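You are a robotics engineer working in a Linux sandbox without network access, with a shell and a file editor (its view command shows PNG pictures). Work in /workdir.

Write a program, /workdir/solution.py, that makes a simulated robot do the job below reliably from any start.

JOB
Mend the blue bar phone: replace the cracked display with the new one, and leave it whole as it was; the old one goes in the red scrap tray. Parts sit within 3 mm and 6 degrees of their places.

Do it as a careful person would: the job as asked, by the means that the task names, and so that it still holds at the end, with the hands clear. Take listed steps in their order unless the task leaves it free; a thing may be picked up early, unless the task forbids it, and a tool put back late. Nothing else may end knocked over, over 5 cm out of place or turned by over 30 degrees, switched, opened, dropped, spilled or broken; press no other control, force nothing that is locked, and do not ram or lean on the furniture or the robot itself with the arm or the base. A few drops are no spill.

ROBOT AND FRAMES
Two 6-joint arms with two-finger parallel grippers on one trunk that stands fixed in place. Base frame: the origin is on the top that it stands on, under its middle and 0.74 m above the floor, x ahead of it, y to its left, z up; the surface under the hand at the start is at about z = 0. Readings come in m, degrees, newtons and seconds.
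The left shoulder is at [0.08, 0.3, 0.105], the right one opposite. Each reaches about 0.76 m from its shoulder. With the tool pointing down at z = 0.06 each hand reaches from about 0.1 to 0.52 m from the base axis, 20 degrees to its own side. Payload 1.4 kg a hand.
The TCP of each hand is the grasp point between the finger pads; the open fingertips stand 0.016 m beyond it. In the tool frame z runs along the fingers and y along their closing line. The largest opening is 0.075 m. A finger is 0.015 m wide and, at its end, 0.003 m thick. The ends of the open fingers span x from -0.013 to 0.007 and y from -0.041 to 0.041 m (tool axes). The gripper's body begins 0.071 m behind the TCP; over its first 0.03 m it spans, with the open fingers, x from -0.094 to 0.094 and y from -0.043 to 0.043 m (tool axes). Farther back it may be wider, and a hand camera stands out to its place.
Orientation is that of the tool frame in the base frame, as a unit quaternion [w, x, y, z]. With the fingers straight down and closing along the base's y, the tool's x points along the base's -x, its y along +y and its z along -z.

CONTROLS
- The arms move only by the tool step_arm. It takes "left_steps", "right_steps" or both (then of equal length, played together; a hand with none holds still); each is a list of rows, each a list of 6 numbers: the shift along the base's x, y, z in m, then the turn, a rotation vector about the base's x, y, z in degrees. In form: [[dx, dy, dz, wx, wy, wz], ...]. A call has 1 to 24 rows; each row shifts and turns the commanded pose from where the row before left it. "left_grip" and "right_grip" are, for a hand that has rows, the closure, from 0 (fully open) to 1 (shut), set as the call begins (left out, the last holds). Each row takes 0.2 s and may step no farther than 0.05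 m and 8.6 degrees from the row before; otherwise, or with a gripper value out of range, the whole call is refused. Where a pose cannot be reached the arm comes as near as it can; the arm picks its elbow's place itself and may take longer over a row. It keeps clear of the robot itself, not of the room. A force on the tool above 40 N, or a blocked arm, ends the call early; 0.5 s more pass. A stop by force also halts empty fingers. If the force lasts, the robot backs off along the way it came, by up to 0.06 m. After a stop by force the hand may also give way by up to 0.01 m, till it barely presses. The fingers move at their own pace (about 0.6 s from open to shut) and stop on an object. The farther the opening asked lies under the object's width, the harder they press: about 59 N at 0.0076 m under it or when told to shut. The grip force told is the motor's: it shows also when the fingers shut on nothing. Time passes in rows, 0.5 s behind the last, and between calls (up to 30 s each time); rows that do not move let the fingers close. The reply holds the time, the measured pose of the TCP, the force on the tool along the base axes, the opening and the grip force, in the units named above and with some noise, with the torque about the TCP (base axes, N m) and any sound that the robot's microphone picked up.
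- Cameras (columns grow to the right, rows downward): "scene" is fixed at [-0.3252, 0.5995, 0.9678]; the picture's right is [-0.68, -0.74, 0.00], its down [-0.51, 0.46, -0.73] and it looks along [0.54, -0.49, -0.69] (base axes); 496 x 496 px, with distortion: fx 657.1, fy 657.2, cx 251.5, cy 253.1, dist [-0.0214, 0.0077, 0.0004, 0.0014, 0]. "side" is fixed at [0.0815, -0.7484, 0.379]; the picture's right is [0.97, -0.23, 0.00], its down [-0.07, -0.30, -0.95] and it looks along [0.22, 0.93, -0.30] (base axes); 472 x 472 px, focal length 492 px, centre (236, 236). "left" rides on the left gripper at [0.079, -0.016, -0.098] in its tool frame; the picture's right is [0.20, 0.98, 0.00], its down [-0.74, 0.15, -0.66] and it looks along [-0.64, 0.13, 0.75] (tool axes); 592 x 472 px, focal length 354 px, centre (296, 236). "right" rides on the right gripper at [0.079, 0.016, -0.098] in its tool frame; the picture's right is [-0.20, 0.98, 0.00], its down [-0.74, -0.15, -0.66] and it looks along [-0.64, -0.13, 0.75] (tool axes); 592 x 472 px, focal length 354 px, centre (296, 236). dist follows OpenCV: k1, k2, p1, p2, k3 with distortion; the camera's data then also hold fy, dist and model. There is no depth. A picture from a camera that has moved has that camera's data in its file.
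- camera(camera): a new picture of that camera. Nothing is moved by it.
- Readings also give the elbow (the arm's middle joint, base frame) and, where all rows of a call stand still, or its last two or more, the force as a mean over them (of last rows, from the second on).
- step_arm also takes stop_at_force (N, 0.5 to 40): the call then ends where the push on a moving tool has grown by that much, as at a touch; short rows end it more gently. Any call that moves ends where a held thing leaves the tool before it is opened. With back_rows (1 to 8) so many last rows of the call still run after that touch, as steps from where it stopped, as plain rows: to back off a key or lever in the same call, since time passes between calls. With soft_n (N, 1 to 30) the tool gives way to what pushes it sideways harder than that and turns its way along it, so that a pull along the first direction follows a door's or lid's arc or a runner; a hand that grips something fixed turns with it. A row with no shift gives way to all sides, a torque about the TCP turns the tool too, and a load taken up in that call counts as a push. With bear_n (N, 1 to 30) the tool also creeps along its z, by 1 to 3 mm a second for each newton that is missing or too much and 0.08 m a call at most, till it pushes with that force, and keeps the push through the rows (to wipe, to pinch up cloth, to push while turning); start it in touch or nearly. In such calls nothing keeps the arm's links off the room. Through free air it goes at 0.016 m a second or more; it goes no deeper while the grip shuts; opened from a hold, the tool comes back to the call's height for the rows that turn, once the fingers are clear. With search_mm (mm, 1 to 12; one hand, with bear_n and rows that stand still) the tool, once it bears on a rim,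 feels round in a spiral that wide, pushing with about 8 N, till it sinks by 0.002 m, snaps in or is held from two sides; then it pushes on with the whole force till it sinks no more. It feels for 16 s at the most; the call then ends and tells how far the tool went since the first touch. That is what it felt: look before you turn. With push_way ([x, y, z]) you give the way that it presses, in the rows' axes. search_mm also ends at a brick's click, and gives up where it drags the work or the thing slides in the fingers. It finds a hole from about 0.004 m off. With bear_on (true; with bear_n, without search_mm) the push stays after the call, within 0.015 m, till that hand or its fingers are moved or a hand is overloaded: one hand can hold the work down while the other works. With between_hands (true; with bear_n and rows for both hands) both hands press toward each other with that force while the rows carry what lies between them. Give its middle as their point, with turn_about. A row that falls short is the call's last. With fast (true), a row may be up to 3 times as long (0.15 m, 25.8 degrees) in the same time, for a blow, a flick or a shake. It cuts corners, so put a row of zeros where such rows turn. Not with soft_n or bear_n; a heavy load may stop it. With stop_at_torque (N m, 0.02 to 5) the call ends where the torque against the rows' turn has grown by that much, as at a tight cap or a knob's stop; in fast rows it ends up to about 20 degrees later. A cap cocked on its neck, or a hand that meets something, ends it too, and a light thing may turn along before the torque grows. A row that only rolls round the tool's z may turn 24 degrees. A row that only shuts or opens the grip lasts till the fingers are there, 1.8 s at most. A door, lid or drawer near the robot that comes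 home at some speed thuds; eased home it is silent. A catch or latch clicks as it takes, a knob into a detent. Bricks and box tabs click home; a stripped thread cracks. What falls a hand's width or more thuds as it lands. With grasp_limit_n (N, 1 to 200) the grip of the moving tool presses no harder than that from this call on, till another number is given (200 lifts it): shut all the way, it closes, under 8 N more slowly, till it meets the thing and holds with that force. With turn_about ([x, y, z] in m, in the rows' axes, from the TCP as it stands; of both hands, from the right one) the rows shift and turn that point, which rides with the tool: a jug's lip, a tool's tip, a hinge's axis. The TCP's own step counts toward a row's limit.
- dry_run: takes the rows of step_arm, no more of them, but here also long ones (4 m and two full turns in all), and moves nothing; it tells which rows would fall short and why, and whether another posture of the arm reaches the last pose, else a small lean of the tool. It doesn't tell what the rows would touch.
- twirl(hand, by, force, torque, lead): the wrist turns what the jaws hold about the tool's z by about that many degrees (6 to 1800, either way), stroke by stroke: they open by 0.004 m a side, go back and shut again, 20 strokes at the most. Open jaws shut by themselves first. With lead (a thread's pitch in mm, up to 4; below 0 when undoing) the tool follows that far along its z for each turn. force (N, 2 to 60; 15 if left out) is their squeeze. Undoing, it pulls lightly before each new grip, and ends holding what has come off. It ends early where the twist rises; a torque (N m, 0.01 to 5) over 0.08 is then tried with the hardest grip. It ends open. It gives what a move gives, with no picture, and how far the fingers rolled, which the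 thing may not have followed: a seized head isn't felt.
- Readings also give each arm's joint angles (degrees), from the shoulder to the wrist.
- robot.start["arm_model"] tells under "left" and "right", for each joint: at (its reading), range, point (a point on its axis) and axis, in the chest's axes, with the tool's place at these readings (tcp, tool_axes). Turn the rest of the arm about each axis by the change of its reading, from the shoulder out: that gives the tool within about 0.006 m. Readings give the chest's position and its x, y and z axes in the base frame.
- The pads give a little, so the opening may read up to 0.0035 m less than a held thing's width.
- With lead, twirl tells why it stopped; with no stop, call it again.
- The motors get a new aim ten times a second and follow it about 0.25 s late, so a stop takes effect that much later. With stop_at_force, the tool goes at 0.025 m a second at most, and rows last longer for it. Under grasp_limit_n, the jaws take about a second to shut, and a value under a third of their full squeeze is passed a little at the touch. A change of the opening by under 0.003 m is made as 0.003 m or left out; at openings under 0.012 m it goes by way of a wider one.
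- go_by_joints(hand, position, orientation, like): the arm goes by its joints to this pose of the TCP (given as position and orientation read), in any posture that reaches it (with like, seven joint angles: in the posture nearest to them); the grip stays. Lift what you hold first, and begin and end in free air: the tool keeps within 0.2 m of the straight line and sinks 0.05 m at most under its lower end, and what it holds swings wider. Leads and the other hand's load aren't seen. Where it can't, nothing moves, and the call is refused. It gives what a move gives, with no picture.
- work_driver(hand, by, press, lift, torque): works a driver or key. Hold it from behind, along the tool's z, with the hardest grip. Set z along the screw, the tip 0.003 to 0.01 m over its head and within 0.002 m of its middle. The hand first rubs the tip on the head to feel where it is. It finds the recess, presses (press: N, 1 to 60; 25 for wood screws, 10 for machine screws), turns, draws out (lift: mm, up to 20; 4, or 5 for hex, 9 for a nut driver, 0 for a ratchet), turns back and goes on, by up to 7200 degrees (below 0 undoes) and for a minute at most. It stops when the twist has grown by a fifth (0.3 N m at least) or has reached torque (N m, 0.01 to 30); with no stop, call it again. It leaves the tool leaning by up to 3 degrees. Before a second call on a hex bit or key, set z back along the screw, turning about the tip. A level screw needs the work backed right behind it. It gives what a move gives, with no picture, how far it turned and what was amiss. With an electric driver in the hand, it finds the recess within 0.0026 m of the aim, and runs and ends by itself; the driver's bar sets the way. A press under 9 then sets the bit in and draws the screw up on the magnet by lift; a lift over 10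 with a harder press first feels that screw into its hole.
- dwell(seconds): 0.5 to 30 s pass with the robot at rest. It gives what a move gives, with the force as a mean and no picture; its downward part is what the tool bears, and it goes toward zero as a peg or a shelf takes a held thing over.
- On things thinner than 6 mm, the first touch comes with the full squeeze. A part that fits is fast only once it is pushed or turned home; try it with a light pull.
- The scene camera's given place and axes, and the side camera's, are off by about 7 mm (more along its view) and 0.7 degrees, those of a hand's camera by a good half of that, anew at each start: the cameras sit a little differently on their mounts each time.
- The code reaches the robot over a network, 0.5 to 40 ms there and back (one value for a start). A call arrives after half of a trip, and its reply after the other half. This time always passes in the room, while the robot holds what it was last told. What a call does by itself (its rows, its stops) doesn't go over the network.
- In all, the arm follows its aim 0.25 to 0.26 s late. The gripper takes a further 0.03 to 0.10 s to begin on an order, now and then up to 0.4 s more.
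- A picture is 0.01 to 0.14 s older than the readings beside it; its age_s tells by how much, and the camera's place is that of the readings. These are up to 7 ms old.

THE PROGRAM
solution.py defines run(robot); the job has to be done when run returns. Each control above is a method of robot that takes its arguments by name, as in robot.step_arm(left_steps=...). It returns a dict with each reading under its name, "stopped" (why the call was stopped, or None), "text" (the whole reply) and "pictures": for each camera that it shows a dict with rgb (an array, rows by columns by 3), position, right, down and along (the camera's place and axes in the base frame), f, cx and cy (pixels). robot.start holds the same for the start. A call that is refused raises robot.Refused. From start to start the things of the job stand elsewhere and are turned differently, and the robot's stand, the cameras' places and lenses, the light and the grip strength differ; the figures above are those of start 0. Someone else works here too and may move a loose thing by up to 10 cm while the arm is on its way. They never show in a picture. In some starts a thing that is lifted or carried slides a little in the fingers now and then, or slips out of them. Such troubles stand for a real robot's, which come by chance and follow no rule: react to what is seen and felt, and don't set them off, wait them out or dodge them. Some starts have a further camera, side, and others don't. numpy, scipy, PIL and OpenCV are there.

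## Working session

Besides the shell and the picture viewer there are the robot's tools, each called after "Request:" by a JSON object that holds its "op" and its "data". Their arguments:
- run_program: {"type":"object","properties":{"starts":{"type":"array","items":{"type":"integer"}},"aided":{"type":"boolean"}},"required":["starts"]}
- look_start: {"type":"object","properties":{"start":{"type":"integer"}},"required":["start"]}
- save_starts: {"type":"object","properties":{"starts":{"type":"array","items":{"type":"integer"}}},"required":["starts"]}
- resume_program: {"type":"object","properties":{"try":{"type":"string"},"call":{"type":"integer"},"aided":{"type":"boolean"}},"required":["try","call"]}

Start 0 reads:
clock: 0.0
left_position: [0.3988, 0.2969, 0.1064]
left_orientation: [-0.01, 0.0, 1.0, -0.003]
left_contact_force: [0.0, -0.6, -0.2]
left_moment: [-0.02, 0.0, -0.02]
left_grip_width: 0.0749
left_grip_force: 0.1
left_joint angles: [0.4, 25.9, 0.0, 77.2, 78.1, 89.7, 0.4]
left_elbow: [0.195, 0.299, 0.343]
right_position: [0.3977, -0.2966, 0.1175]
right_orientation: [-0.018, 0.0, 1.0, 0.003]
right_contact_force: [0.5, -0.5, -0.3]
right_moment: [-0.02, -0.03, 0.01]
right_grip_width: 0.0749
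right_grip_force: 0.0
right_joint angles: [0.4, 26.7, 0.0, 73.6, 81.8, 89.7, 0.3]
right_elbow: [0.1988, -0.2991, 0.341]
chest position: [-0.0, -0.0, 0.1051]
chest axes: [[1.0, 0.0, 0.0], [0.0, 1.0, 0.0], [0.0, 0.0, 1.0]]
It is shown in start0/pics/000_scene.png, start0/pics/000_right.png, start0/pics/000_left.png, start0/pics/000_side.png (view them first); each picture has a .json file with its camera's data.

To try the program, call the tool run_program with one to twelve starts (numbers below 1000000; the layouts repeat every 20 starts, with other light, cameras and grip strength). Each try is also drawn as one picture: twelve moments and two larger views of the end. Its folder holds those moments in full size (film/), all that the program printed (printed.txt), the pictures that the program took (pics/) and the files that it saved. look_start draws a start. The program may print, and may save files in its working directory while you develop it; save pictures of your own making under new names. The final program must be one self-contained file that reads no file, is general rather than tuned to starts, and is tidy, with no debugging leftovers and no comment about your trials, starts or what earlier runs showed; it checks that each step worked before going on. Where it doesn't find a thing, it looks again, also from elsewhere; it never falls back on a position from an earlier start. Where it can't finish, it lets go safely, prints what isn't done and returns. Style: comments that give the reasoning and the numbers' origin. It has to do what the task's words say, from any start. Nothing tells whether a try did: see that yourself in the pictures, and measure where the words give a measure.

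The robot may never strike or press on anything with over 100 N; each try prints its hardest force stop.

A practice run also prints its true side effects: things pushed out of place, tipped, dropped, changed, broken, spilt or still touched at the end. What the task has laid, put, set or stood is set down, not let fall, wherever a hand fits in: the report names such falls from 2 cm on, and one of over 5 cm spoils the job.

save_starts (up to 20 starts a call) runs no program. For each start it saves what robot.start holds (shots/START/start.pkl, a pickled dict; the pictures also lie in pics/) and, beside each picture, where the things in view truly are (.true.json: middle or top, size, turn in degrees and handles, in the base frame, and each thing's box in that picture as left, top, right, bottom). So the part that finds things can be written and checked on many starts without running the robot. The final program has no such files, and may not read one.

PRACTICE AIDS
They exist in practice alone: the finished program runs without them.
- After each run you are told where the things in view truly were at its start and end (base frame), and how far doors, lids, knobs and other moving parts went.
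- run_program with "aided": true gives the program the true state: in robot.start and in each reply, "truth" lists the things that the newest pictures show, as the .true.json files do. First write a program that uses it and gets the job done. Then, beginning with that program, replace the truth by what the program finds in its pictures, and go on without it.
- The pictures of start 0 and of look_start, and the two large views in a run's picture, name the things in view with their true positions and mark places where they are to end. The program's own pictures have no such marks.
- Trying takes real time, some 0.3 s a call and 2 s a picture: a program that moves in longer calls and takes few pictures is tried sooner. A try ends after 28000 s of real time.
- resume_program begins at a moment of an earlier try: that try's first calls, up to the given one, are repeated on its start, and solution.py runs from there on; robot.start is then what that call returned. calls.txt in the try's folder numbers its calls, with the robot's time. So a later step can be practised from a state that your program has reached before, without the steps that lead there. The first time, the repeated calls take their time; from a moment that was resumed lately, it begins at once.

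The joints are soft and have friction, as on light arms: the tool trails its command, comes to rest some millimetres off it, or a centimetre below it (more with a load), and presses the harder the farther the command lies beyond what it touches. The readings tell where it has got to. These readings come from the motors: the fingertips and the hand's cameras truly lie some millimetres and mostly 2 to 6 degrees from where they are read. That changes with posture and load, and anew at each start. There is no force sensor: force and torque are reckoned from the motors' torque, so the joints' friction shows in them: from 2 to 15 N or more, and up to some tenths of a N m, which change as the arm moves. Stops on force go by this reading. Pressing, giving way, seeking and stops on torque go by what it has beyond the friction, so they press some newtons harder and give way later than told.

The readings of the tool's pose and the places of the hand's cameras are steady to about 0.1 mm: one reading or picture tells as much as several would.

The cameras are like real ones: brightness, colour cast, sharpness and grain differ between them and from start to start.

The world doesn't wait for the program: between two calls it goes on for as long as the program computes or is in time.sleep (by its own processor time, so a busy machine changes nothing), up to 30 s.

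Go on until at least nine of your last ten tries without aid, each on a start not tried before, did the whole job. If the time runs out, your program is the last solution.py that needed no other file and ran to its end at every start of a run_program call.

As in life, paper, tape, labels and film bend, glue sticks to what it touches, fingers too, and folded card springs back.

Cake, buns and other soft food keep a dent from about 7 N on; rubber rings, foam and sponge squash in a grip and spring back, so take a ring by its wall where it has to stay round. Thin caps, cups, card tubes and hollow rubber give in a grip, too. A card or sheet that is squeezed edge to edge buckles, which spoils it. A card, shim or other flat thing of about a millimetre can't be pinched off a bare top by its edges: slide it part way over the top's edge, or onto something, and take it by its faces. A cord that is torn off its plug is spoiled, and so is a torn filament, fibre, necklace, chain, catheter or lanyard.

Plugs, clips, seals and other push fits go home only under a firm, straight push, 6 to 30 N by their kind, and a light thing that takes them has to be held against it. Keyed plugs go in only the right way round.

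```bash
cd /workdir; ls -laR . | head -50; for f in start0/pics/*.json; do echo $f; cat $f; echo; done; nproc; free -g; python3 -V
```

```text
.:
total 16
drwxr-xr-x  4 agent agent 4096 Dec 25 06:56 .
drwxr-xr-x 22 root  root  4096 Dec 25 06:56 ..
drwxr-xr-x  2 agent agent 4096 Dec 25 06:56 pics
drwxr-xr-x  3 agent agent 4096 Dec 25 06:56 start0

./pics:
total 8
drwxr-xr-x 2 agent agent 4096 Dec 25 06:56 .
drwxr-xr-x 4 agent agent 4096 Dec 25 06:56 ..

./start0:
total 12
drwxr-xr-x 3 agent agent 4096 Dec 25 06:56 .
drwxr-xr-x 4 agent agent 4096 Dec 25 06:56 ..
drwxr-xr-x 2 agent agent 4096 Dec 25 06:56 pics

./start0/pics:
total 1592
drwxr-xr-x 2 agent agent   4096 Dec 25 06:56 .
drwxr-xr-x 3 agent agent   4096 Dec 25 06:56 ..
-rw-r--r-- 1 agent agent    198 Jan  1  1970 000_left.json
-rw-r--r-- 1 agent agent 403153 Jan  1  1970 000_left.png
-rw-r--r-- 1 agent agent    199 Jan  1  1970 000_right.json
-rw-r--r-- 1 agent agent 410511 Jan  1  1970 000_right.png
-rw-r--r-- 1 agent agent    275 Jan  1  1970 000_scene.json
-rw-r--r-- 1 agent agent 436966 Jan  1  1970 000_scene.png
-rw-r--r-- 1 agent agent    197 Jan  1  1970 000_side.json
-rw-r--r-- 1 agent agent 348133 Jan  1  1970 000_side.png
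start0/pics/000_left.json
{"position": [0.322, 0.2814, 0.2065], "right": [-0.2038, 0.9791, -0.0003], "down": [0.7512, 0.1567, 0.6413], "along": [0.6279, 0.1305, -0.7672], "f": 353.8, "cx": 296.0, "cy": 236.0, "age_s": 0.042}
start0/pics/000_right.json
{"position": [0.3223, -0.2805, 0.2186], "right": [0.2015, 0.9795, -0.0018], "down": [0.7622, -0.1556, 0.6283], "along": [0.615, -0.1279, -0.778], "f": 353.8, "cx": 296.0, "cy": 236.0, "age_s": 0.043}
start0/pics/000_scene.json
{"position": [-0.3252, 0.5995, 0.9678], "right": [-0.6769, -0.736, 0.0], "down": [-0.5055, 0.4649, -0.7268], "along": [0.535, -0.492, -0.6868], "f": 657.1, "cx": 251.5, "cy": 253.1, "fy": 657.2, "dist": [-0.0214, 0.0077, 0.0004, 0.0014, 0], "model": "radial", "age_s": 0.054}
start0/pics/000_side.json
{"position": [0.0815, -0.7484, 0.379], "right": [0.9728, -0.2315, 0.0], "down": [-0.0705, -0.2961, -0.9526], "along": [0.2206, 0.9267, -0.3043], "f": 491.8, "cx": 236.0, "cy": 236.0, "age_s": 0.04}
2
               total        used        free      shared  buff/cache   available
Mem:               3           0           3           0           0           3
Swap:              0           0           0
Python 3.13.15
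```

View /workdir/start0/pics/000_scene.png

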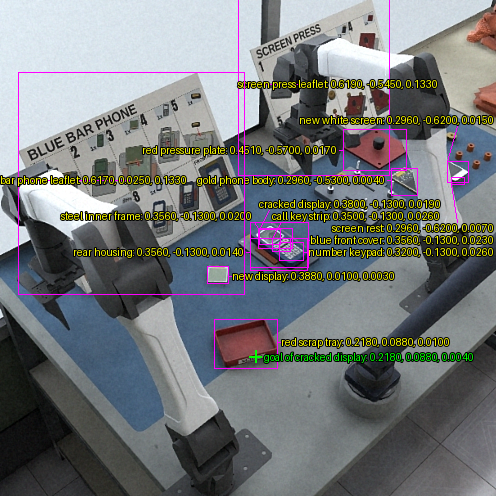

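View /workdir/start0/pics/000_right.png

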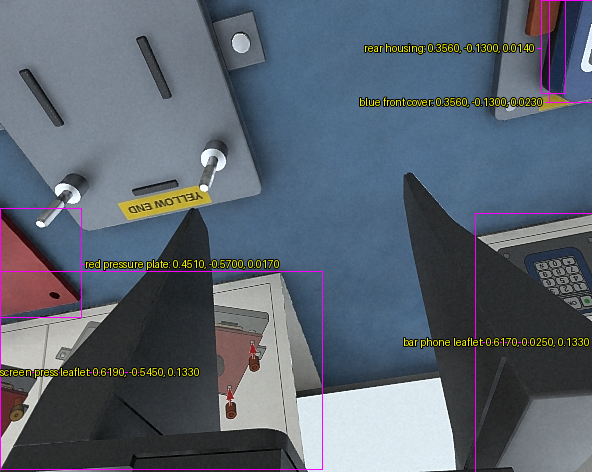

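View /workdir/start0/pics/000_left.png

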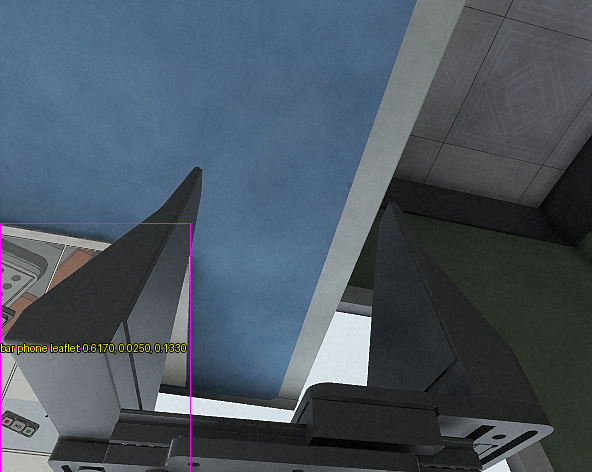

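View /workdir/start0/pics/000_side.png

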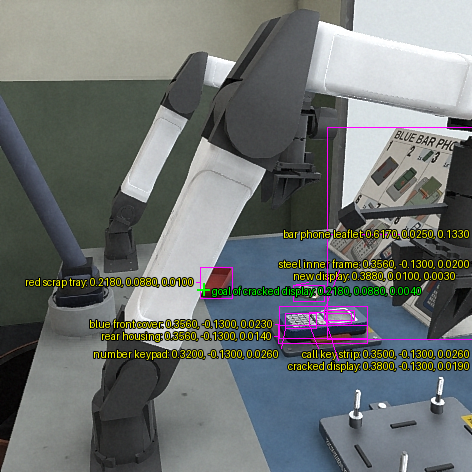

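Request:
{"op": "save_starts", "data": {"starts": [0,1,2,3,4,5,6,7,8,9,10,11,12,13,14,15,16,17,18,19]}}

```text
shots/0: start.pkl, pics/000_scene.true.json, pics/000_right.true.json, pics/000_left.true.json, pics/000_side.true.json
shots/1: start.pkl, pics/000_scene.true.json, pics/000_right.true.json, pics/000_left.true.json, pics/000_side.true.json
shots/2: start.pkl, pics/000_scene.true.json, pics/000_right.true.json, pics/000_left.true.json, pics/000_side.true.json
shots/3: start.pkl, pics/000_scene.true.json, pics/000_right.true.json, pics/000_left.true.json, pics/000_side.true.json
shots/4: start.pkl, pics/000_scene.true.json, pics/000_right.true.json, pics/000_left.true.json, pics/000_side.true.json
shots/5: start.pkl, pics/000_scene.true.json, pics/000_right.true.json, pics/000_left.true.json, pics/000_side.true.json
shots/6: start.pkl, pics/000_scene.true.json, pics/000_right.true.json, pics/000_left.true.json, pics/000_side.true.json
shots/7: start.pkl, pics/000_scene.true.json, pics/000_right.true.json, pics/000_left.true.json, pics/000_side.true.json
shots/8: start.pkl, pics/000_scene.true.json, pics/000_right.true.json, pics/000_left.true.json, pics/000_side.true.json
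shots/9: start.pkl, pics/000_scene.true.json, pics/000_right.true.json, pics/000_left.true.json, pics/000_side.true.json
shots/10: start.pkl, pics/000_scene.true.json, pics/000_right.true.json, pics/000_left.true.json, pics/000_side.true.json
shots/11: start.pkl, pics/000_scene.true.json, pics/000_right.true.json, pics/000_left.true.json, pics/000_side.true.json
shots/12: start.pkl, pics/000_scene.true.json, pics/000_right.true.json, pics/000_left.true.json, pics/000_side.true.json
shots/13: start.pkl, pics/000_scene.true.json, pics/000_right.true.json, pics/000_left.true.json, pics/000_side.true.json
shots/14: start.pkl, pics/000_scene.true.json, pics/000_right.true.json, pics/000_left.true.json, pics/000_side.true.json
shots/15: start.pkl, pics/000_scene.true.json, pics/000_right.true.json, pics/000_left.true.json, pics/000_side.true.json
shots/16: start.pkl, pics/000_scene.true.json, pics/000_right.true.json, pics/000_left.true.json, pics/000_side.true.json
shots/17: start.pkl, pics/000_scene.true.json, pics/000_right.true.json, pics/000_left.true.json, pics/000_side.true.json
shots/18: start.pkl, pics/000_scene.true.json, pics/000_right.true.json, pics/000_left.true.json, pics/000_side.true.json
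shots/19: start.pkl, pics/000_scene.true.json, pics/000_right.true.json, pics/000_left.true.json, pics/000_side.true.json
```

```bash
cd /workdir; ls -R shots/0; cat shots/0/pics/000_scene.true.json; echo; python3 -c "
import pickle
d=pickle.load(open('shots/0/start.pkl','rb'))
for k,v in d.items():
    if k=='pictures':
        for c,p in v.items(): print(c,{a:(b if a!='rgb' else b.shape) for a,b in p.items()})
    else: print(k,':',v)
"
```

```text
shots/0:
pics
start.pkl

shots/0/pics:
000_left.json
000_left.png
000_left.true.json
000_right.json
000_right.png
000_right.true.json
000_scene.json
000_scene.png
000_scene.true.json
000_side.json
000_side.png
000_side.true.json
{"time_s": 0.0, "things": [{"name": "new display", "centre": [0.388, 0.01, 0.003], "size": [0.04, 0.044, 0.006], "yaw": 46.0, "tilt": 0, "foot_top_z": [0.0, 0.006], "box": [207, 266, 228, 283]}, {"name": "call key strip", "centre": [0.35, -0.13, 0.026], "size": [0.042, 0.015, 0.007], "yaw": -90.0, "tilt": 0, "foot_top_z": [0.023, 0.029], "box": [272, 238, 290, 251]}, {"name": "number keypad", "centre": [0.32, -0.13, 0.026], "size": [0.042, 0.038, 0.007], "yaw": -90.0, "tilt": 0, "foot_top_z": [0.023, 0.029], "box": [279, 242, 303, 260]}, {"name": "rear housing", "centre": [0.356, -0.13, 0.014], "size": [0.056, 0.126, 0.011], "yaw": -90.0, "tilt": 0, "foot_top_z": [0.008, 0.019], "box": [250, 238, 307, 270]}, {"name": "steel inner frame", "centre": [0.356, -0.13, 0.02], "size": [0.051, 0.118, 0.007], "yaw": -90.0, "tilt": 0, "foot_top_z": [0.016, 0.024], "box": [258, 228, 292, 248]}, {"name": "blue front cover", "centre": [0.356, -0.13, 0.023], "size": [0.056, 0.126, 0.012], "yaw": -90.0, "tilt": 0, "foot_top_z": [0.016, 0.029], "box": [250, 222, 308, 267]}, {"name": "cracked display", "centre": [0.38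, -0.13, 0.019], "size": [0.04, 0.044, 0.006], "yaw": -90.0, "tilt": 0, "foot_top_z": [0.016, 0.022], "box": [259, 229, 280, 244]}, {"name": "scrap tray", "top": [0.218, 0.088, 0.004], "size": [0.094, 0.069], "yaw": -115.0}, {"name": "gold phone body", "centre": [0.296, -0.53, 0.004], "size": [0.058, 0.122, 0.007], "yaw": -90.0, "tilt": 0, "foot_top_z": [0.0, 0.007], "box": [391, 168, 417, 195]}, {"name": "red scrap tray", "centre": [0.218, 0.088, 0.01], "size": [0.1, 0.075, 0.02], "yaw": -115.0, "tilt": 0, "foot_top_z": [0.0, 0.02], "box": [214, 319, 277, 368]}, {"name": "red pressure plate", "centre": [0.451, -0.57, 0.017], "size": [0.116, 0.128, 0.033], "yaw": 0.0, "tilt": 0, "foot_top_z": [0.0, 0.033], "box": [343, 129, 406, 170]}, {"name": "screen press leaflet", "centre": [0.619, -0.545, 0.133], "size": [0.42, 0.193, 0.265], "yaw": -90.0, "tilt": 0, "foot_top_z": [0.0, 0.265], "box": [238, -2, 389, 175]}, {"name": "bar phone leaflet", "centre": [0.617, 0.025, 0.133], "size": [0.42, 0.193, 0.265], "yaw": -89.0, "tilt": 0, "foot_top_z": [0.0, 0.265], "box": [18, 72, 244, 294]}, {"name": "new white screen", "centre": [0.296, -0.62, 0.015], "size": [0.055, 0.119, 0.003], "yaw": -90.0, "tilt": 0, "foot_top_z": [0.013, 0.016], "box": [447, 161, 468, 182]}, {"name": "screen rest", "centre": [0.296, -0.62, 0.007], "size": [0.04, 0.11, 0.013], "yaw": -90.0, "tilt": 0, "foot_top_z": [0.0, 0.013], "box": [451, 177, 464, 184]}]}
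stopped : None
text : clock: 0.0
left_position: [0.3988, 0.2969, 0.1064]
left_orientation: [-0.01, 0.0, 1.0, -0.003]
left_contact_force: [0.0, -0.6, -0.2]
left_moment: [-0.02, 0.0, -0.02]
left_grip_width: 0.0749
left_grip_force: 0.1
left_joint angles: [0.4, 25.9, 0.0, 77.2, 78.1, 89.7, 0.4]
left_elbow: [0.195, 0.299, 0.343]
right_position: [0.3977, -0.2966, 0.1175]
right_orientation: [-0.018, 0.0, 1.0, 0.003]
right_contact_force: [0.5, -0.5, -0.3]
right_moment: [-0.02, -0.03, 0.01]
right_grip_width: 0.0749
right_grip_force: 0.0
right_joint angles: [0.4, 26.7, 0.0, 73.6, 81.8, 89.7, 0.3]
right_elbow: [0.1988, -0.2991, 0.341]
chest position: [-0.0, -0.0, 0.1051]
chest axes: [[1.0, 0.0, 0.0], [0.0, 1.0, 0.0], [0.0, 0.0, 1.0]]
clock : 0.0
left_position : [0.3988, 0.2969, 0.1064]
left_orientation : [-0.01, 0.0, 1.0, -0.003]
left_contact_force : [0.0, -0.6, -0.2]
left_moment : [-0.02, 0.0, -0.02]
left_grip_width : 0.0749
left_grip_force : 0.1
left_joint angles : [0.4, 25.9, 0.0, 77.2, 78.1, 89.7, 0.4]
left_elbow : [0.195, 0.299, 0.343]
right_position : [0.3977, -0.2966, 0.1175]
right_orientation : [-0.018, 0.0, 1.0, 0.003]
right_contact_force : [0.5, -0.5, -0.3]
right_moment : [-0.02, -0.03, 0.01]
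right_grip_width : 0.0749
right_grip_force : 0.0
right_joint angles : [0.4, 26.7, 0.0, 73.6, 81.8, 89.7, 0.3]
right_elbow : [0.1988, -0.2991, 0.341]
chest position : [-0.0, -0.0, 0.1051]
chest axes : [[1.0, 0.0, 0.0], [0.0, 1.0, 0.0], [0.0, 0.0, 1.0]]
scene {'position': array([-0.3252,  0.5995,  0.9678]), 'right': array([-0.6769, -0.736 ,  0.    ]), 'down': array([-0.5055,  0.4649, -0.7268]), 'along': array([ 0.535 , -0.492 , -0.6868]), 'f': 657.1, 'cx': 251.5, 'cy': 253.1, 'fy': 657.2, 'dist': array([-0.0214,  0.0077,  0.0004,  0.0014,  0.    ]), 'model': 'radial', 'age_s': 0.054, 'rgb': (496, 496, 3)}
right {'position': array([ 0.3223, -0.2805,  0.2186]), 'right': array([ 0.2015,  0.9795, -0.0018]), 'down': array([ 0.7622, -0.1556,  0.6283]), 'along': array([ 0.615 , -0.1279, -0.778 ]), 'f': 353.8, 'cx': 296.0, 'cy': 236.0, 'age_s': 0.043, 'rgb': (472, 592, 3)}
left {'position': array([0.322 , 0.2814, 0.2065]), 'right': array([-2.038e-01,  9.791e-01, -3.000e-04]), 'down': array([0.7512, 0.1567, 0.6413]), 'along': array([ 0.6279,  0.1305, -0.7672]), 'f': 353.8, 'cx': 296.0, 'cy': 236.0, 'age_s': 0.042, 'rgb': (472, 592, 3)}
side {'position': array([ 0.0815, -0.7484,  0.379 ]), 'right': array([ 0.9728, -0.2315,  0.    ]), 'down': array([-0.0705, -0.2961, -0.9526]), 'along': array([ 0.2206,  0.9267, -0.3043]), 'f': 491.8, 'cx': 236.0, 'cy': 236.0, 'age_s': 0.04, 'rgb': (472, 472, 3)}
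arm_model : {'left': {'at': [0.35, 25.88, 0.0, 77.15, 78.12, 89.72, 0.36], 'range': [[-148.0, 173.0], [-88.0, 118.0], [0.0, 0.0], [2.0, 175.0], [-88.0, 88.0], [2.0, 178.0], [-118.0, 118.0]], 'point': [[0.06, 0.3, -0.0409], [0.08, 0.2999, 0.0], [0.08, 0.2999, 0.0], [0.1952, 0.2991, 0.2376], [0.4475, 0.2976, 0.2408], [0.4855, 0.2974, 0.166], [0.4453, 0.2975, 0.1315]], 'axis': [[0.0, 0.0, -1.0], [0.0062, 1.0, 0.0], [0.0, 0.0, 0.0], [0.0062, 1.0, 0.0], [0.0062, 1.0, 0.0], [0.9998, -0.0062, -0.0201], [0.0202, 0.0047, 0.9998]], 'slides': [False, False, False, False, False, False, False], 'tcp': [0.3986, 0.2968, 0.0014], 'tool_axes': [[-0.9998, -0.0002, 0.0202], [-0.0003, 1.0, -0.0047], [-0.0202, -0.0047, -0.9998]]}, 'right': {'at': [0.38, 26.7, 0.0, 73.6, 81.84, 89.69, 0.33], 'range': [[-148.0, 173.0], [-88.0, 118.0], [0.0, 0.0], [2.0, 175.0], [-88.0, 88.0], [2.0, 178.0], [-118.0, 118.0]], 'point': [[0.06, -0.3, -0.0409], [0.08, -0.2998, 0.0], [0.08, -0.2998, 0.0], [0.1986, -0.2991, 0.2359], [0.4504, -0.2974, 0.2511], [0.4871, -0.2972, 0.1757], [0.4463, -0.2972, 0.1419]], 'axis': [[0.0, 0.0, 1.0], [-0.0067, 1.0, 0.0], [0.0, 0.0, 0.0], [-0.0067, 1.0, 0.0], [-0.0067, 1.0, 0.0], [-0.9993, -0.0067, 0.0373], [-0.0373, 0.0052, -0.9993]], 'slides': [False, False, False, False, False, False, False], 'tcp': [0.3975, -0.2966, 0.0126], 'tool_axes': [[-0.9993, -0.0009, 0.0373], [-0.0007, 1.0, 0.0053], [-0.0373, 0.0052, -0.9993]]}}
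```

```bash
cd /workdir; python3 -c "
import json,glob,pickle
for s in range(20):
    T={}
    for f in glob.glob(f'shots/{s}/pics/*.true.json'):
        for t in json.load(open(f))['things']: T[t['name']]=t
    d=pickle.load(open(f'shots/{s}/start.pkl','rb'))
    print(s, list(d['pictures']), d['left_position'], d['right_position'], d['chest position'], d['pictures']['scene']['position'])
    for n,t in T.items():
        if n in('scrap tray','steel inner frame','call key strip'): continue
        print('    ',n,t.get('centre'),t['size'],t['yaw'])
" | head -150
```

```text
0 ['scene', 'right', 'left', 'side'] [0.3988, 0.2969, 0.1064] [0.3977, -0.2966, 0.1175] [-0.0, -0.0, 0.1051] [-0.3252  0.5995  0.9678]
     new display [0.388, 0.01, 0.003] [0.04, 0.044, 0.006] 46.0
     number keypad [0.32, -0.13, 0.026] [0.042, 0.038, 0.007] -90.0
     rear housing [0.356, -0.13, 0.014] [0.056, 0.126, 0.011] -90.0
     blue front cover [0.356, -0.13, 0.023] [0.056, 0.126, 0.012] -90.0
     cracked display [0.38, -0.13, 0.019] [0.04, 0.044, 0.006] -90.0
     gold phone body [0.296, -0.53, 0.004] [0.058, 0.122, 0.007] -90.0
     red scrap tray [0.218, 0.088, 0.01] [0.1, 0.075, 0.02] -115.0
     red pressure plate [0.451, -0.57, 0.017] [0.116, 0.128, 0.033] 0.0
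     screen press leaflet [0.619, -0.545, 0.133] [0.42, 0.193, 0.265] -90.0
     bar phone leaflet [0.617, 0.025, 0.133] [0.42, 0.193, 0.265] -89.0
     new white screen [0.296, -0.62, 0.015] [0.055, 0.119, 0.003] -90.0
     screen rest [0.296, -0.62, 0.007] [0.04, 0.11, 0.013] -90.0
1 ['scene', 'right', 'left', 'side'] [0.3931, 0.2971, 0.1116] [0.3975, -0.2964, 0.1186] [-0.0002, 0.0, 0.1051] [0.1715 1.0016 0.7324]
     new display [0.304, 0.087, 0.003] [0.04, 0.044, 0.006] 87.0
     number keypad [0.32, -0.08, 0.026] [0.042, 0.038, 0.007] -90.0
     rear housing [0.356, -0.08, 0.014] [0.056, 0.126, 0.011] -90.0
     blue front cover [0.356, -0.08, 0.023] [0.056, 0.126, 0.012] -90.0
     cracked display [0.38, -0.08, 0.019] [0.04, 0.044, 0.006] -90.0
     red scrap tray [0.235, 0.214, 0.01] [0.1, 0.075, 0.02] -122.0
     gold phone body [0.296, -0.48, 0.004] [0.058, 0.122, 0.007] -90.0
     red pressure plate [0.451, -0.52, 0.017] [0.116, 0.128, 0.033] 0.0
     screen press leaflet [0.619, -0.495, 0.133] [0.42, 0.193, 0.265] -90.0
     new white screen [0.296, -0.57, 0.015] [0.055, 0.119, 0.003] -90.0
     screen rest [0.296, -0.57, 0.007] [0.04, 0.11, 0.013] -90.0
     bar phone leaflet [0.619, -0.019, 0.133] [0.42, 0.193, 0.265] -91.0
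2 ['scene', 'right', 'left', 'side'] [0.3973, 0.2969, 0.11] [0.3975, -0.2967, 0.1186] [-0.0, -0.0, 0.1047] [-0.4289  0.7322  1.3911]
     new display [0.46, -0.168, 0.003] [0.04, 0.044, 0.006] -133.0
     number keypad [0.27, -0.13, 0.026] [0.042, 0.038, 0.007] -90.0
     rear housing [0.306, -0.13, 0.014] [0.056, 0.126, 0.011] -90.0
     blue front cover [0.306, -0.13, 0.023] [0.056, 0.126, 0.012] -90.0
     cracked display [0.33, -0.13, 0.019] [0.04, 0.044, 0.006] -90.0
     bar phone leaflet [0.561, 0.095, 0.133] [0.42, 0.193, 0.265] -92.0
     red pressure plate [0.401, -0.57, 0.017] [0.116, 0.128, 0.033] 0.0
     screen press leaflet [0.569, -0.545, 0.133] [0.42, 0.193, 0.265] -90.0
     gold phone body [0.246, -0.53, 0.004] [0.058, 0.122, 0.007] -90.0
     red scrap tray [0.221, 0.041, 0.01] [0.1, 0.075, 0.02] 144.0
     new white screen [0.246, -0.62, 0.015] [0.055, 0.119, 0.003] -90.0
     screen rest [0.246, -0.62, 0.007] [0.04, 0.11, 0.013] -90.0
3 ['scene', 'right', 'left', 'side'] [0.3982, 0.2963, 0.11] [0.3976, -0.2966, 0.1182] [0.0, 0.0, 0.1047] [0.4796 0.5314 0.8068]
     new display [0.35, -0.199, 0.003] [0.04, 0.044, 0.006] 95.0
     number keypad [0.32, -0.08, 0.026] [0.042, 0.038, 0.007] -90.0
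     rear housing [0.356, -0.08, 0.014] [0.056, 0.126, 0.011] -90.0
     blue front cover [0.356, -0.08, 0.023] [0.056, 0.126, 0.012] -90.0
     cracked display [0.38, -0.08, 0.019] [0.04, 0.044, 0.006] -90.0
     red scrap tray [0.231, 0.332, 0.01] [0.1, 0.075, 0.02] -65.0
     gold phone body [0.296, -0.48, 0.004] [0.058, 0.122, 0.007] -90.0
     red pressure plate [0.451, -0.52, 0.017] [0.116, 0.128, 0.033] 0.0
     bar phone leaflet [0.581, 0.095, 0.133] [0.42, 0.193, 0.265] -89.0
     screen press leaflet [0.619, -0.495, 0.133] [0.42, 0.193, 0.265] -90.0
     new white screen [0.296, -0.57, 0.015] [0.055, 0.119, 0.003] -90.0
     screen rest [0.296, -0.57, 0.007] [0.04, 0.11, 0.013] -90.0
4 ['scene', 'right', 'left', 'side'] [0.3052, 0.2974, 0.1325] [0.3976, -0.2965, 0.1179] [0.0001, 0.0, 0.105] [-0.1975  0.5144  0.7002]
     new display [0.2, -0.056, 0.003] [0.04, 0.044, 0.006] -127.0
     number keypad [0.27, -0.13, 0.026] [0.042, 0.038, 0.007] -90.0
     rear housing [0.306, -0.13, 0.014] [0.056, 0.126, 0.011] -90.0
     blue front cover [0.306, -0.13, 0.023] [0.056, 0.126, 0.012] -90.0
     cracked display [0.33, -0.13, 0.019] [0.04, 0.044, 0.006] -90.0
     red scrap tray [0.266, 0.245, 0.01] [0.1, 0.075, 0.02] -73.0
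     bar phone leaflet [0.442, 0.13, 0.133] [0.42, 0.193, 0.265] -93.0
     red pressure plate [0.401, -0.57, 0.017] [0.116, 0.128, 0.033] 0.0
     screen press leaflet [0.569, -0.545, 0.133] [0.42, 0.193, 0.265] -90.0
     gold phone body [0.246, -0.53, 0.004] [0.058, 0.122, 0.007] -90.0
     new white screen [0.246, -0.62, 0.015] [0.055, 0.119, 0.003] -90.0
5 ['scene', 'right', 'left', 'side'] [0.3981, 0.2966, 0.1031] [0.3052, -0.2969, 0.1248] [0.0, 0.0, 0.105] [-0.1443  0.4346  0.8695]
     new display [0.081, 0.061, 0.003] [0.04, 0.044, 0.006] 125.0
     number keypad [0.22, -0.08, 0.026] [0.042, 0.038, 0.007] -90.0
     rear housing [0.256, -0.08, 0.014] [0.056, 0.126, 0.011] -90.0
     blue front cover [0.256, -0.08, 0.023] [0.056, 0.126, 0.012] -90.0
     cracked display [0.28, -0.08, 0.019] [0.04, 0.044, 0.006] -90.0
     red scrap tray [0.263, 0.144, 0.01] [0.1, 0.075, 0.02] -118.0
     gold phone body [0.196, -0.48, 0.004] [0.058, 0.122, 0.007] -90.0
     red pressure plate [0.351, -0.52, 0.017] [0.116, 0.128, 0.033] 0.0
     screen press leaflet [0.519, -0.495, 0.133] [0.42, 0.193, 0.265] -90.0
     new white screen [0.196, -0.57, 0.015] [0.055, 0.119, 0.003] -90.0
     screen rest [0.196, -0.57, 0.007] [0.04, 0.11, 0.013] -90.0
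     bar phone leaflet [0.483, -0.025, 0.133] [0.42, 0.193, 0.265] -97.0
6 ['scene', 'right', 'left', 'side'] [0.3977, 0.2966, 0.1207] [0.3072, -0.2968, 0.1235] [0.0, -0.0001, 0.105] [-0.0855 -0.4102  0.8388]
     new display [0.253, -0.119, 0.003] [0.04, 0.044, 0.006] -154.0
     number keypad [0.17, -0.03, 0.026] [0.042, 0.038, 0.007] -90.0
     rear housing [0.206, -0.03, 0.014] [0.056, 0.126, 0.011] -90.0
     blue front cover [0.206, -0.03, 0.023] [0.056, 0.126, 0.012] -90.0
     cracked display [0.23, -0.03, 0.019] [0.04, 0.044, 0.006] -90.0
     red pressure plate [0.301, -0.47, 0.017] [0.116, 0.128, 0.033] 0.0
     screen press leaflet [0.469, -0.445, 0.133] [0.42, 0.193, 0.265] -90.0
     gold phone body [0.146, -0.43, 0.004] [0.058, 0.122, 0.007] -90.0
     red scrap tray [0.248, 0.131, 0.01] [0.1, 0.075, 0.02] 148.0
     bar phone leaflet [0.454, 0.007, 0.133] [0.42, 0.193, 0.265] -89.0
     new white screen [0.146, -0.52, 0.015] [0.055, 0.119, 0.003] -90.0
7 ['scene', 'right', 'left', 'side'] [0.3934, 0.297, 0.111] [0.3968, -0.2968, 0.1187] [0.0002, 0.0, 0.105] [-0.1368 -0.4036  0.9332]
     new display [0.257, 0.337, 0.003] [0.04, 0.044, 0.006] -13.0
     number keypad [0.22, 0.12, 0.026] [0.042, 0.038, 0.007] -90.0
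     rear housing [0.256, 0.12, 0.014] [0.056, 0.126, 0.011] -90.0
     blue front cover [0.256, 0.12, 0.023] [0.056, 0.126, 0.012] -90.0
     cracked display [0.28, 0.12, 0.019] [0.04, 0.044, 0.006] -90.0
     screen press leaflet [0.519, -0.295, 0.133] [0.42, 0.193, 0.265] -90.0
     bar phone leaflet [0.495, 0.365, 0.133] [0.42, 0.193, 0.265] -88.0
     red pressure plate [0.351, -0.32, 0.017] [0.116, 0.128, 0.033] 0.0
     gold phone body [0.196, -0.28, 0.004] [0.058, 0.122, 0.007] -90.0
     new white screen [0.196, -0.37, 0.015] [0.055, 0.119, 0.003] -90.0
     screen rest [0.196, -0.37, 0.007] [0.04, 0.11, 0.013] -90.0
     red scrap tray [0.077, 0.494, 0.01] [0.1, 0.075, 0.02] -85.0
8 ['scene', 'right', 'left', 'side'] [0.398, 0.2967, 0.1129] [0.397, -0.2965, 0.1188] [-0.0001, 0.0001, 0.1052] [-0.273  -0.3538  0.761 ]
     new display [0.119, -0.04, 0.003] [0.04, 0.044, 0.006] 45.0
     number keypad [0.32, -0.13, 0.026] [0.042, 0.038, 0.007] -90.0
     rear housing [0.356, -0.13, 0.014] [0.056, 0.126, 0.011] -90.0
     blue front cover [0.356, -0.13, 0.023] [0.056, 0.126, 0.012] -90.0
     cracked display [0.38, -0.13, 0.019] [0.04, 0.044, 0.006] -90.0
     red scrap tray [0.294, 0.152, 0.01] [0.1, 0.075, 0.02] 103.0
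     gold phone body [0.296, -0.53, 0.004] [0.058, 0.122, 0.007] -90.0
     red pressure plate [0.451, -0.57, 0.017] [0.116, 0.128, 0.033] 0.0
     bar phone leaflet [0.565, -0.038, 0.133] [0.42, 0.193, 0.265] -98.0
     screen press leaflet [0.619, -0.545, 0.133] [0.42, 0.193, 0.265] -90.0
9 ['scene', 'right', 'left', 'side'] [0.398, 0.2961, 0.1131] [0.3973, -0.2973, 0.1186] [-0.0002, -0.0001, 0.1049] [-0.2971  0.8954  1.356 ]
     new display [0.339, -0.029, 0.003] [0.04, 0.044, 0.006] 176.0
     number keypad [0.22, -0.13, 0.026] [0.042, 0.038, 0.007] -90.0
     rear housing [0.256, -0.13, 0.014] [0.056, 0.126, 0.011] -90.0
     blue front cover [0.256, -0.13, 0.023] [0.056, 0.126, 0.012] -90.0
     cracked display [0.28, -0.13, 0.019] [0.04, 0.044, 0.006] -90.0
     red scrap tray [0.244, 0.258, 0.01] [0.1, 0.075, 0.02] -72.0
     screen press leaflet [0.519, -0.545, 0.133] [0.42, 0.193, 0.265] -90.0
     red pressure plate [0.351, -0.57, 0.017] [0.116, 0.128, 0.033] 0.0
     bar phone leaflet [0.52, 0.015, 0.133] [0.42, 0.193, 0.265] -90.0
     gold phone body [0.196, -0.53, 0.004] [0.058, 0.122, 0.007] -90.0
     new white screen [0.196, -0.62, 0.015] [0.055, 0.119, 0.003] -90.0
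     screen rest [0.196, -0.62, 0.007] [0.04, 0.11, 0.013] -90.0
10 ['scene', 'right', 'left', 'side'] [0.3063, 0.2967, 0.1184] [0.3979, -0.2966, 0.1177] [-0.0001, 0.0001, 0.105] [-0.3771 -0.8016  0.8324]
     new display [0.232, 0.112, 0.003] [0.04, 0.044, 0.006] 120.0
     number keypad [0.22, -0.08, 0.026] [0.042, 0.038, 0.007] -90.0
     rear housing [0.256, -0.08, 0.014] [0.056, 0.126, 0.011] -90.0
     blue front cover [0.256, -0.08, 0.023] [0.056, 0.126, 0.012] -90.0
     cracked display [0.28, -0.08, 0.019] [0.04, 0.044, 0.006] -90.0
     red scrap tray [0.273, 0.243, 0.01] [0.1, 0.075, 0.02] -92.0
     bar phone leaflet [0.478, 0.158, 0.133] [0.42, 0.193, 0.265] -100.0
     screen press leaflet [0.519, -0.495, 0.133] [0.42, 0.193, 0.265] -90.0
     red pressure plate [0.351, -0.52, 0.017] [0.116, 0.128, 0.033] 0.0
     gold phone body [0.196, -0.48, 0.004] [0.058, 0.122, 0.007] -90.0
     new white screen [0.196, -0.57, 0.015] [0.055, 0.119, 0.003] -90.0
     screen rest [0.196, -0.57, 0.007] [0.04, 0.11, 0.013] -90.0
11 ['scene', 'right', 'left', 'side'] [0.3977, 0.297, 0.1096] [0.3973, -0.2966, 0.1175] [-0.0003, -0.0001, 0.1049] [0.5601 0.3735 0.7849]
     new display [0.429, 0.086, 0.003] [0.04, 0.044, 0.006] -145.0
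     number keypad [0.32, -0.13, 0.026] [0.042, 0.038, 0.007] -90.0
     rear housing [0.356, -0.13, 0.014] [0.056, 0.126, 0.011] -90.0
     blue front cover [0.356, -0.13, 0.023] [0.056, 0.126, 0.012] -90.0
     cracked display [0.38, -0.13, 0.019] [0.04, 0.044, 0.006] -90.0
     red scrap tray [0.317, 0.128, 0.01] [0.1, 0.075, 0.02] -76.0
     gold phone body [0.296, -0.53, 0.004] [0.058, 0.122, 0.007] -90.0
     red pressure plate [0.451, -0.57, 0.017] [0.116, 0.128, 0.033] 0.0
     bar phone leaflet [0.588, 0.037, 0.133] [0.42, 0.193, 0.265] -88.0
     screen press leaflet [0.619, -0.545, 0.133] [0.42, 0.193, 0.265] -90.0Exception ignored on flushing sys.stdout:
BrokenPipeError: [Errno 32] Broken pipe
```

```bash
cd /workdir; python3 -c "
import pickle,numpy as np
from PIL import Image
ims=[pickle.load(open(f'shots/{s}/start.pkl','rb'))['pictures']['scene']['rgb'] for s in range(20)]
print([i.shape for i in ims])
for k in range(2):
    W=Image.new('RGB',(4*500,3*500))
    for i,im in enumerate(ims[k*12:k*12+12]):
        W.paste(Image.fromarray(im).resize((500,500)),((i%4)*500,(i//4)*500))
    W.save(f'/tmp/m{k}.png')
"
```

```text
[(496, 496, 3), (496, 496, 3), (496, 496, 3), (496, 496, 3), (496, 496, 3), (496, 496, 3), (496, 496, 3), (496, 496, 3), (496, 496, 3), (496, 496, 3), (496, 496, 3), (496, 496, 3), (496, 496, 3), (496, 496, 3), (496, 496, 3), (496, 496, 3), (496, 496, 3), (496, 496, 3), (496, 496, 3), (496, 496, 3)]
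```

View /tmp/m0.png

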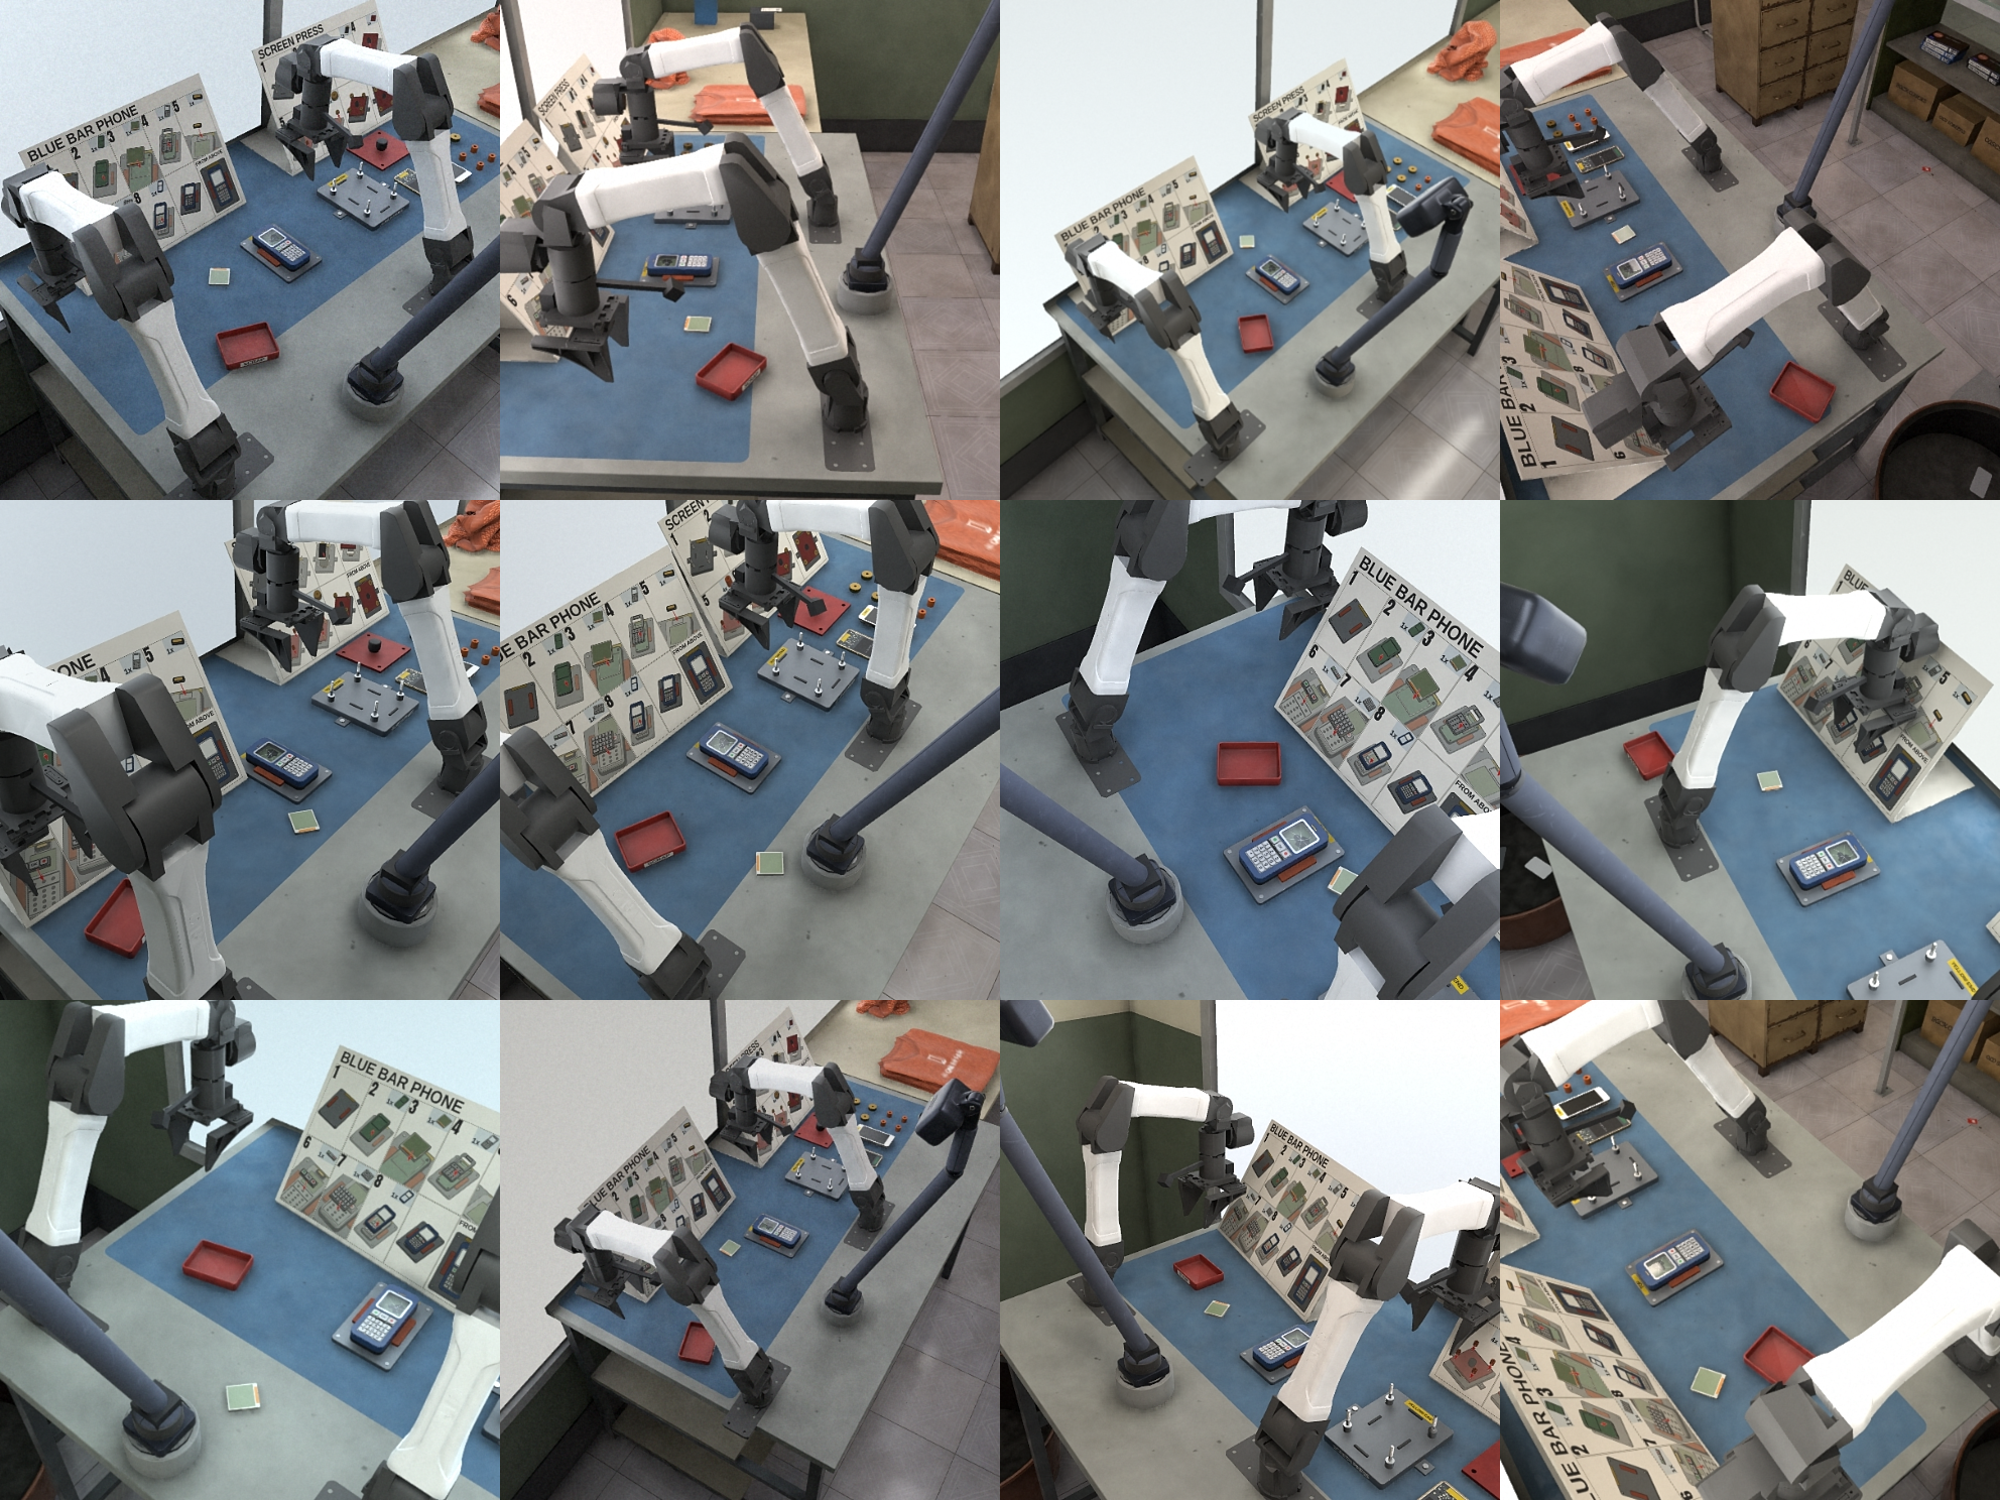

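```bash
cd /workdir; python3 -c "
import json,glob,pickle
for s in range(20):
    T={}
    for f in glob.glob(f'shots/{s}/pics/*.true.json'):
        for t in json.load(open(f))['things']: T[t['name']]=t
    d=pickle.load(open(f'shots/{s}/start.pkl','rb'))
    g=lambda n:(T[n]['centre'][:2],T[n]['yaw']) if n in T else None
    print(s, len(d['pictures']), 'ph',g('rear housing'),'new',g('new display'),'tray',g('red scrap tray'),'leaf',g('bar phone leaflet'),'sp',g('screen press leaflet'), d['left_position'][0], d['right_position'][0])
"
```

```text
0 4 ph ([0.356, -0.13], -90.0) new ([0.388, 0.01], 46.0) tray ([0.218, 0.088], -115.0) leaf ([0.617, 0.025], -89.0) sp ([0.619, -0.545], -90.0) 0.3988 0.3977
1 4 ph ([0.356, -0.08], -90.0) new ([0.304, 0.087], 87.0) tray ([0.235, 0.214], -122.0) leaf ([0.619, -0.019], -91.0) sp ([0.619, -0.495], -90.0) 0.3931 0.3975
2 4 ph ([0.306, -0.13], -90.0) new ([0.46, -0.168], -133.0) tray ([0.221, 0.041], 144.0) leaf ([0.561, 0.095], -92.0) sp ([0.569, -0.545], -90.0) 0.3973 0.3975
3 4 ph ([0.356, -0.08], -90.0) new ([0.35, -0.199], 95.0) tray ([0.231, 0.332], -65.0) leaf ([0.581, 0.095], -89.0) sp ([0.619, -0.495], -90.0) 0.3982 0.3976
4 4 ph ([0.306, -0.13], -90.0) new ([0.2, -0.056], -127.0) tray ([0.266, 0.245], -73.0) leaf ([0.442, 0.13], -93.0) sp ([0.569, -0.545], -90.0) 0.3052 0.3976
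5 4 ph ([0.256, -0.08], -90.0) new ([0.081, 0.061], 125.0) tray ([0.263, 0.144], -118.0) leaf ([0.483, -0.025], -97.0) sp ([0.519, -0.495], -90.0) 0.3981 0.3052
6 4 ph ([0.206, -0.03], -90.0) new ([0.253, -0.119], -154.0) tray ([0.248, 0.131], 148.0) leaf ([0.454, 0.007], -89.0) sp ([0.469, -0.445], -90.0) 0.3977 0.3072
7 4 ph ([0.256, 0.12], -90.0) new ([0.257, 0.337], -13.0) tray ([0.077, 0.494], -85.0) leaf ([0.495, 0.365], -88.0) sp ([0.519, -0.295], -90.0) 0.3934 0.3968
8 4 ph ([0.356, -0.13], -90.0) new ([0.119, -0.04], 45.0) tray ([0.294, 0.152], 103.0) leaf ([0.565, -0.038], -98.0) sp ([0.619, -0.545], -90.0) 0.398 0.397
9 4 ph ([0.256, -0.13], -90.0) new ([0.339, -0.029], 176.0) tray ([0.244, 0.258], -72.0) leaf ([0.52, 0.015], -90.0) sp ([0.519, -0.545], -90.0) 0.398 0.3973
10 4 ph ([0.256, -0.08], -90.0) new ([0.232, 0.112], 120.0) tray ([0.273, 0.243], -92.0) leaf ([0.478, 0.158], -100.0) sp ([0.519, -0.495], -90.0) 0.3063 0.3979
11 4 ph ([0.356, -0.13], -90.0) new ([0.429, 0.086], -145.0) tray ([0.317, 0.128], -76.0) leaf ([0.588, 0.037], -88.0) sp ([0.619, -0.545], -90.0) 0.3977 0.3973
12 4 ph ([0.356, -0.08], -90.0) new ([0.127, -0.015], -168.0) tray ([0.271, 0.056], 148.0) leaf ([0.566, 0.181], -93.0) sp ([0.619, -0.495], -90.0) 0.397 0.3977
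13 4 ph ([0.306, -0.13], -90.0) new ([0.303, -0.039], -69.0) tray ([0.163, 0.239], -87.0) leaf ([0.526, -0.099], -94.0) sp ([0.569, -0.545], -90.0) 0.398 0.3972
14 4 ph ([0.356, -0.08], -90.0) new ([0.392, 0.096], -177.0) tray ([0.283, 0.151], 66.0) leaf ([0.579, 0.085], -99.0) sp ([0.619, -0.495], -90.0) 0.3971 0.3987
15 4 ph ([0.356, -0.08], -90.0) new ([0.509, -0.154], 74.0) tray ([0.249, 0.031], -95.0) leaf ([0.555, 0.161], -88.0) sp ([0.619, -0.495], -90.0) 0.3964 0.3967
16 4 ph ([0.206, -0.03], -90.0) new ([0.111, -0.118], -17.0) tray ([0.192, 0.153], 160.0) leaf ([0.415, 0.032], -81.0) sp ([0.469, -0.445], -90.0) 0.2985 0.3066
17 4 ph ([0.356, 0.22], -90.0) new ([0.209, 0.382], -102.0) tray ([0.185, 0.592], -71.0) leaf ([0.542, 0.478], -90.0) sp ([0.619, -0.195], -90.0) 0.3975 0.3967
18 4 ph ([0.206, -0.13], -90.0) new ([0.188, -0.002], 120.0) tray ([0.138, 0.172], -56.0) leaf ([0.411, -0.084], -95.0) sp ([0.469, -0.545], -90.0) 0.3973 0.2984
19 4 ph ([0.256, -0.08], -90.0) new ([0.263, 0.101], 112.0) tray ([0.276, 0.221], -93.0) leaf ([0.474, 0.185], -92.0) sp ([0.519, -0.495], -90.0) 0.3064 0.3973
```

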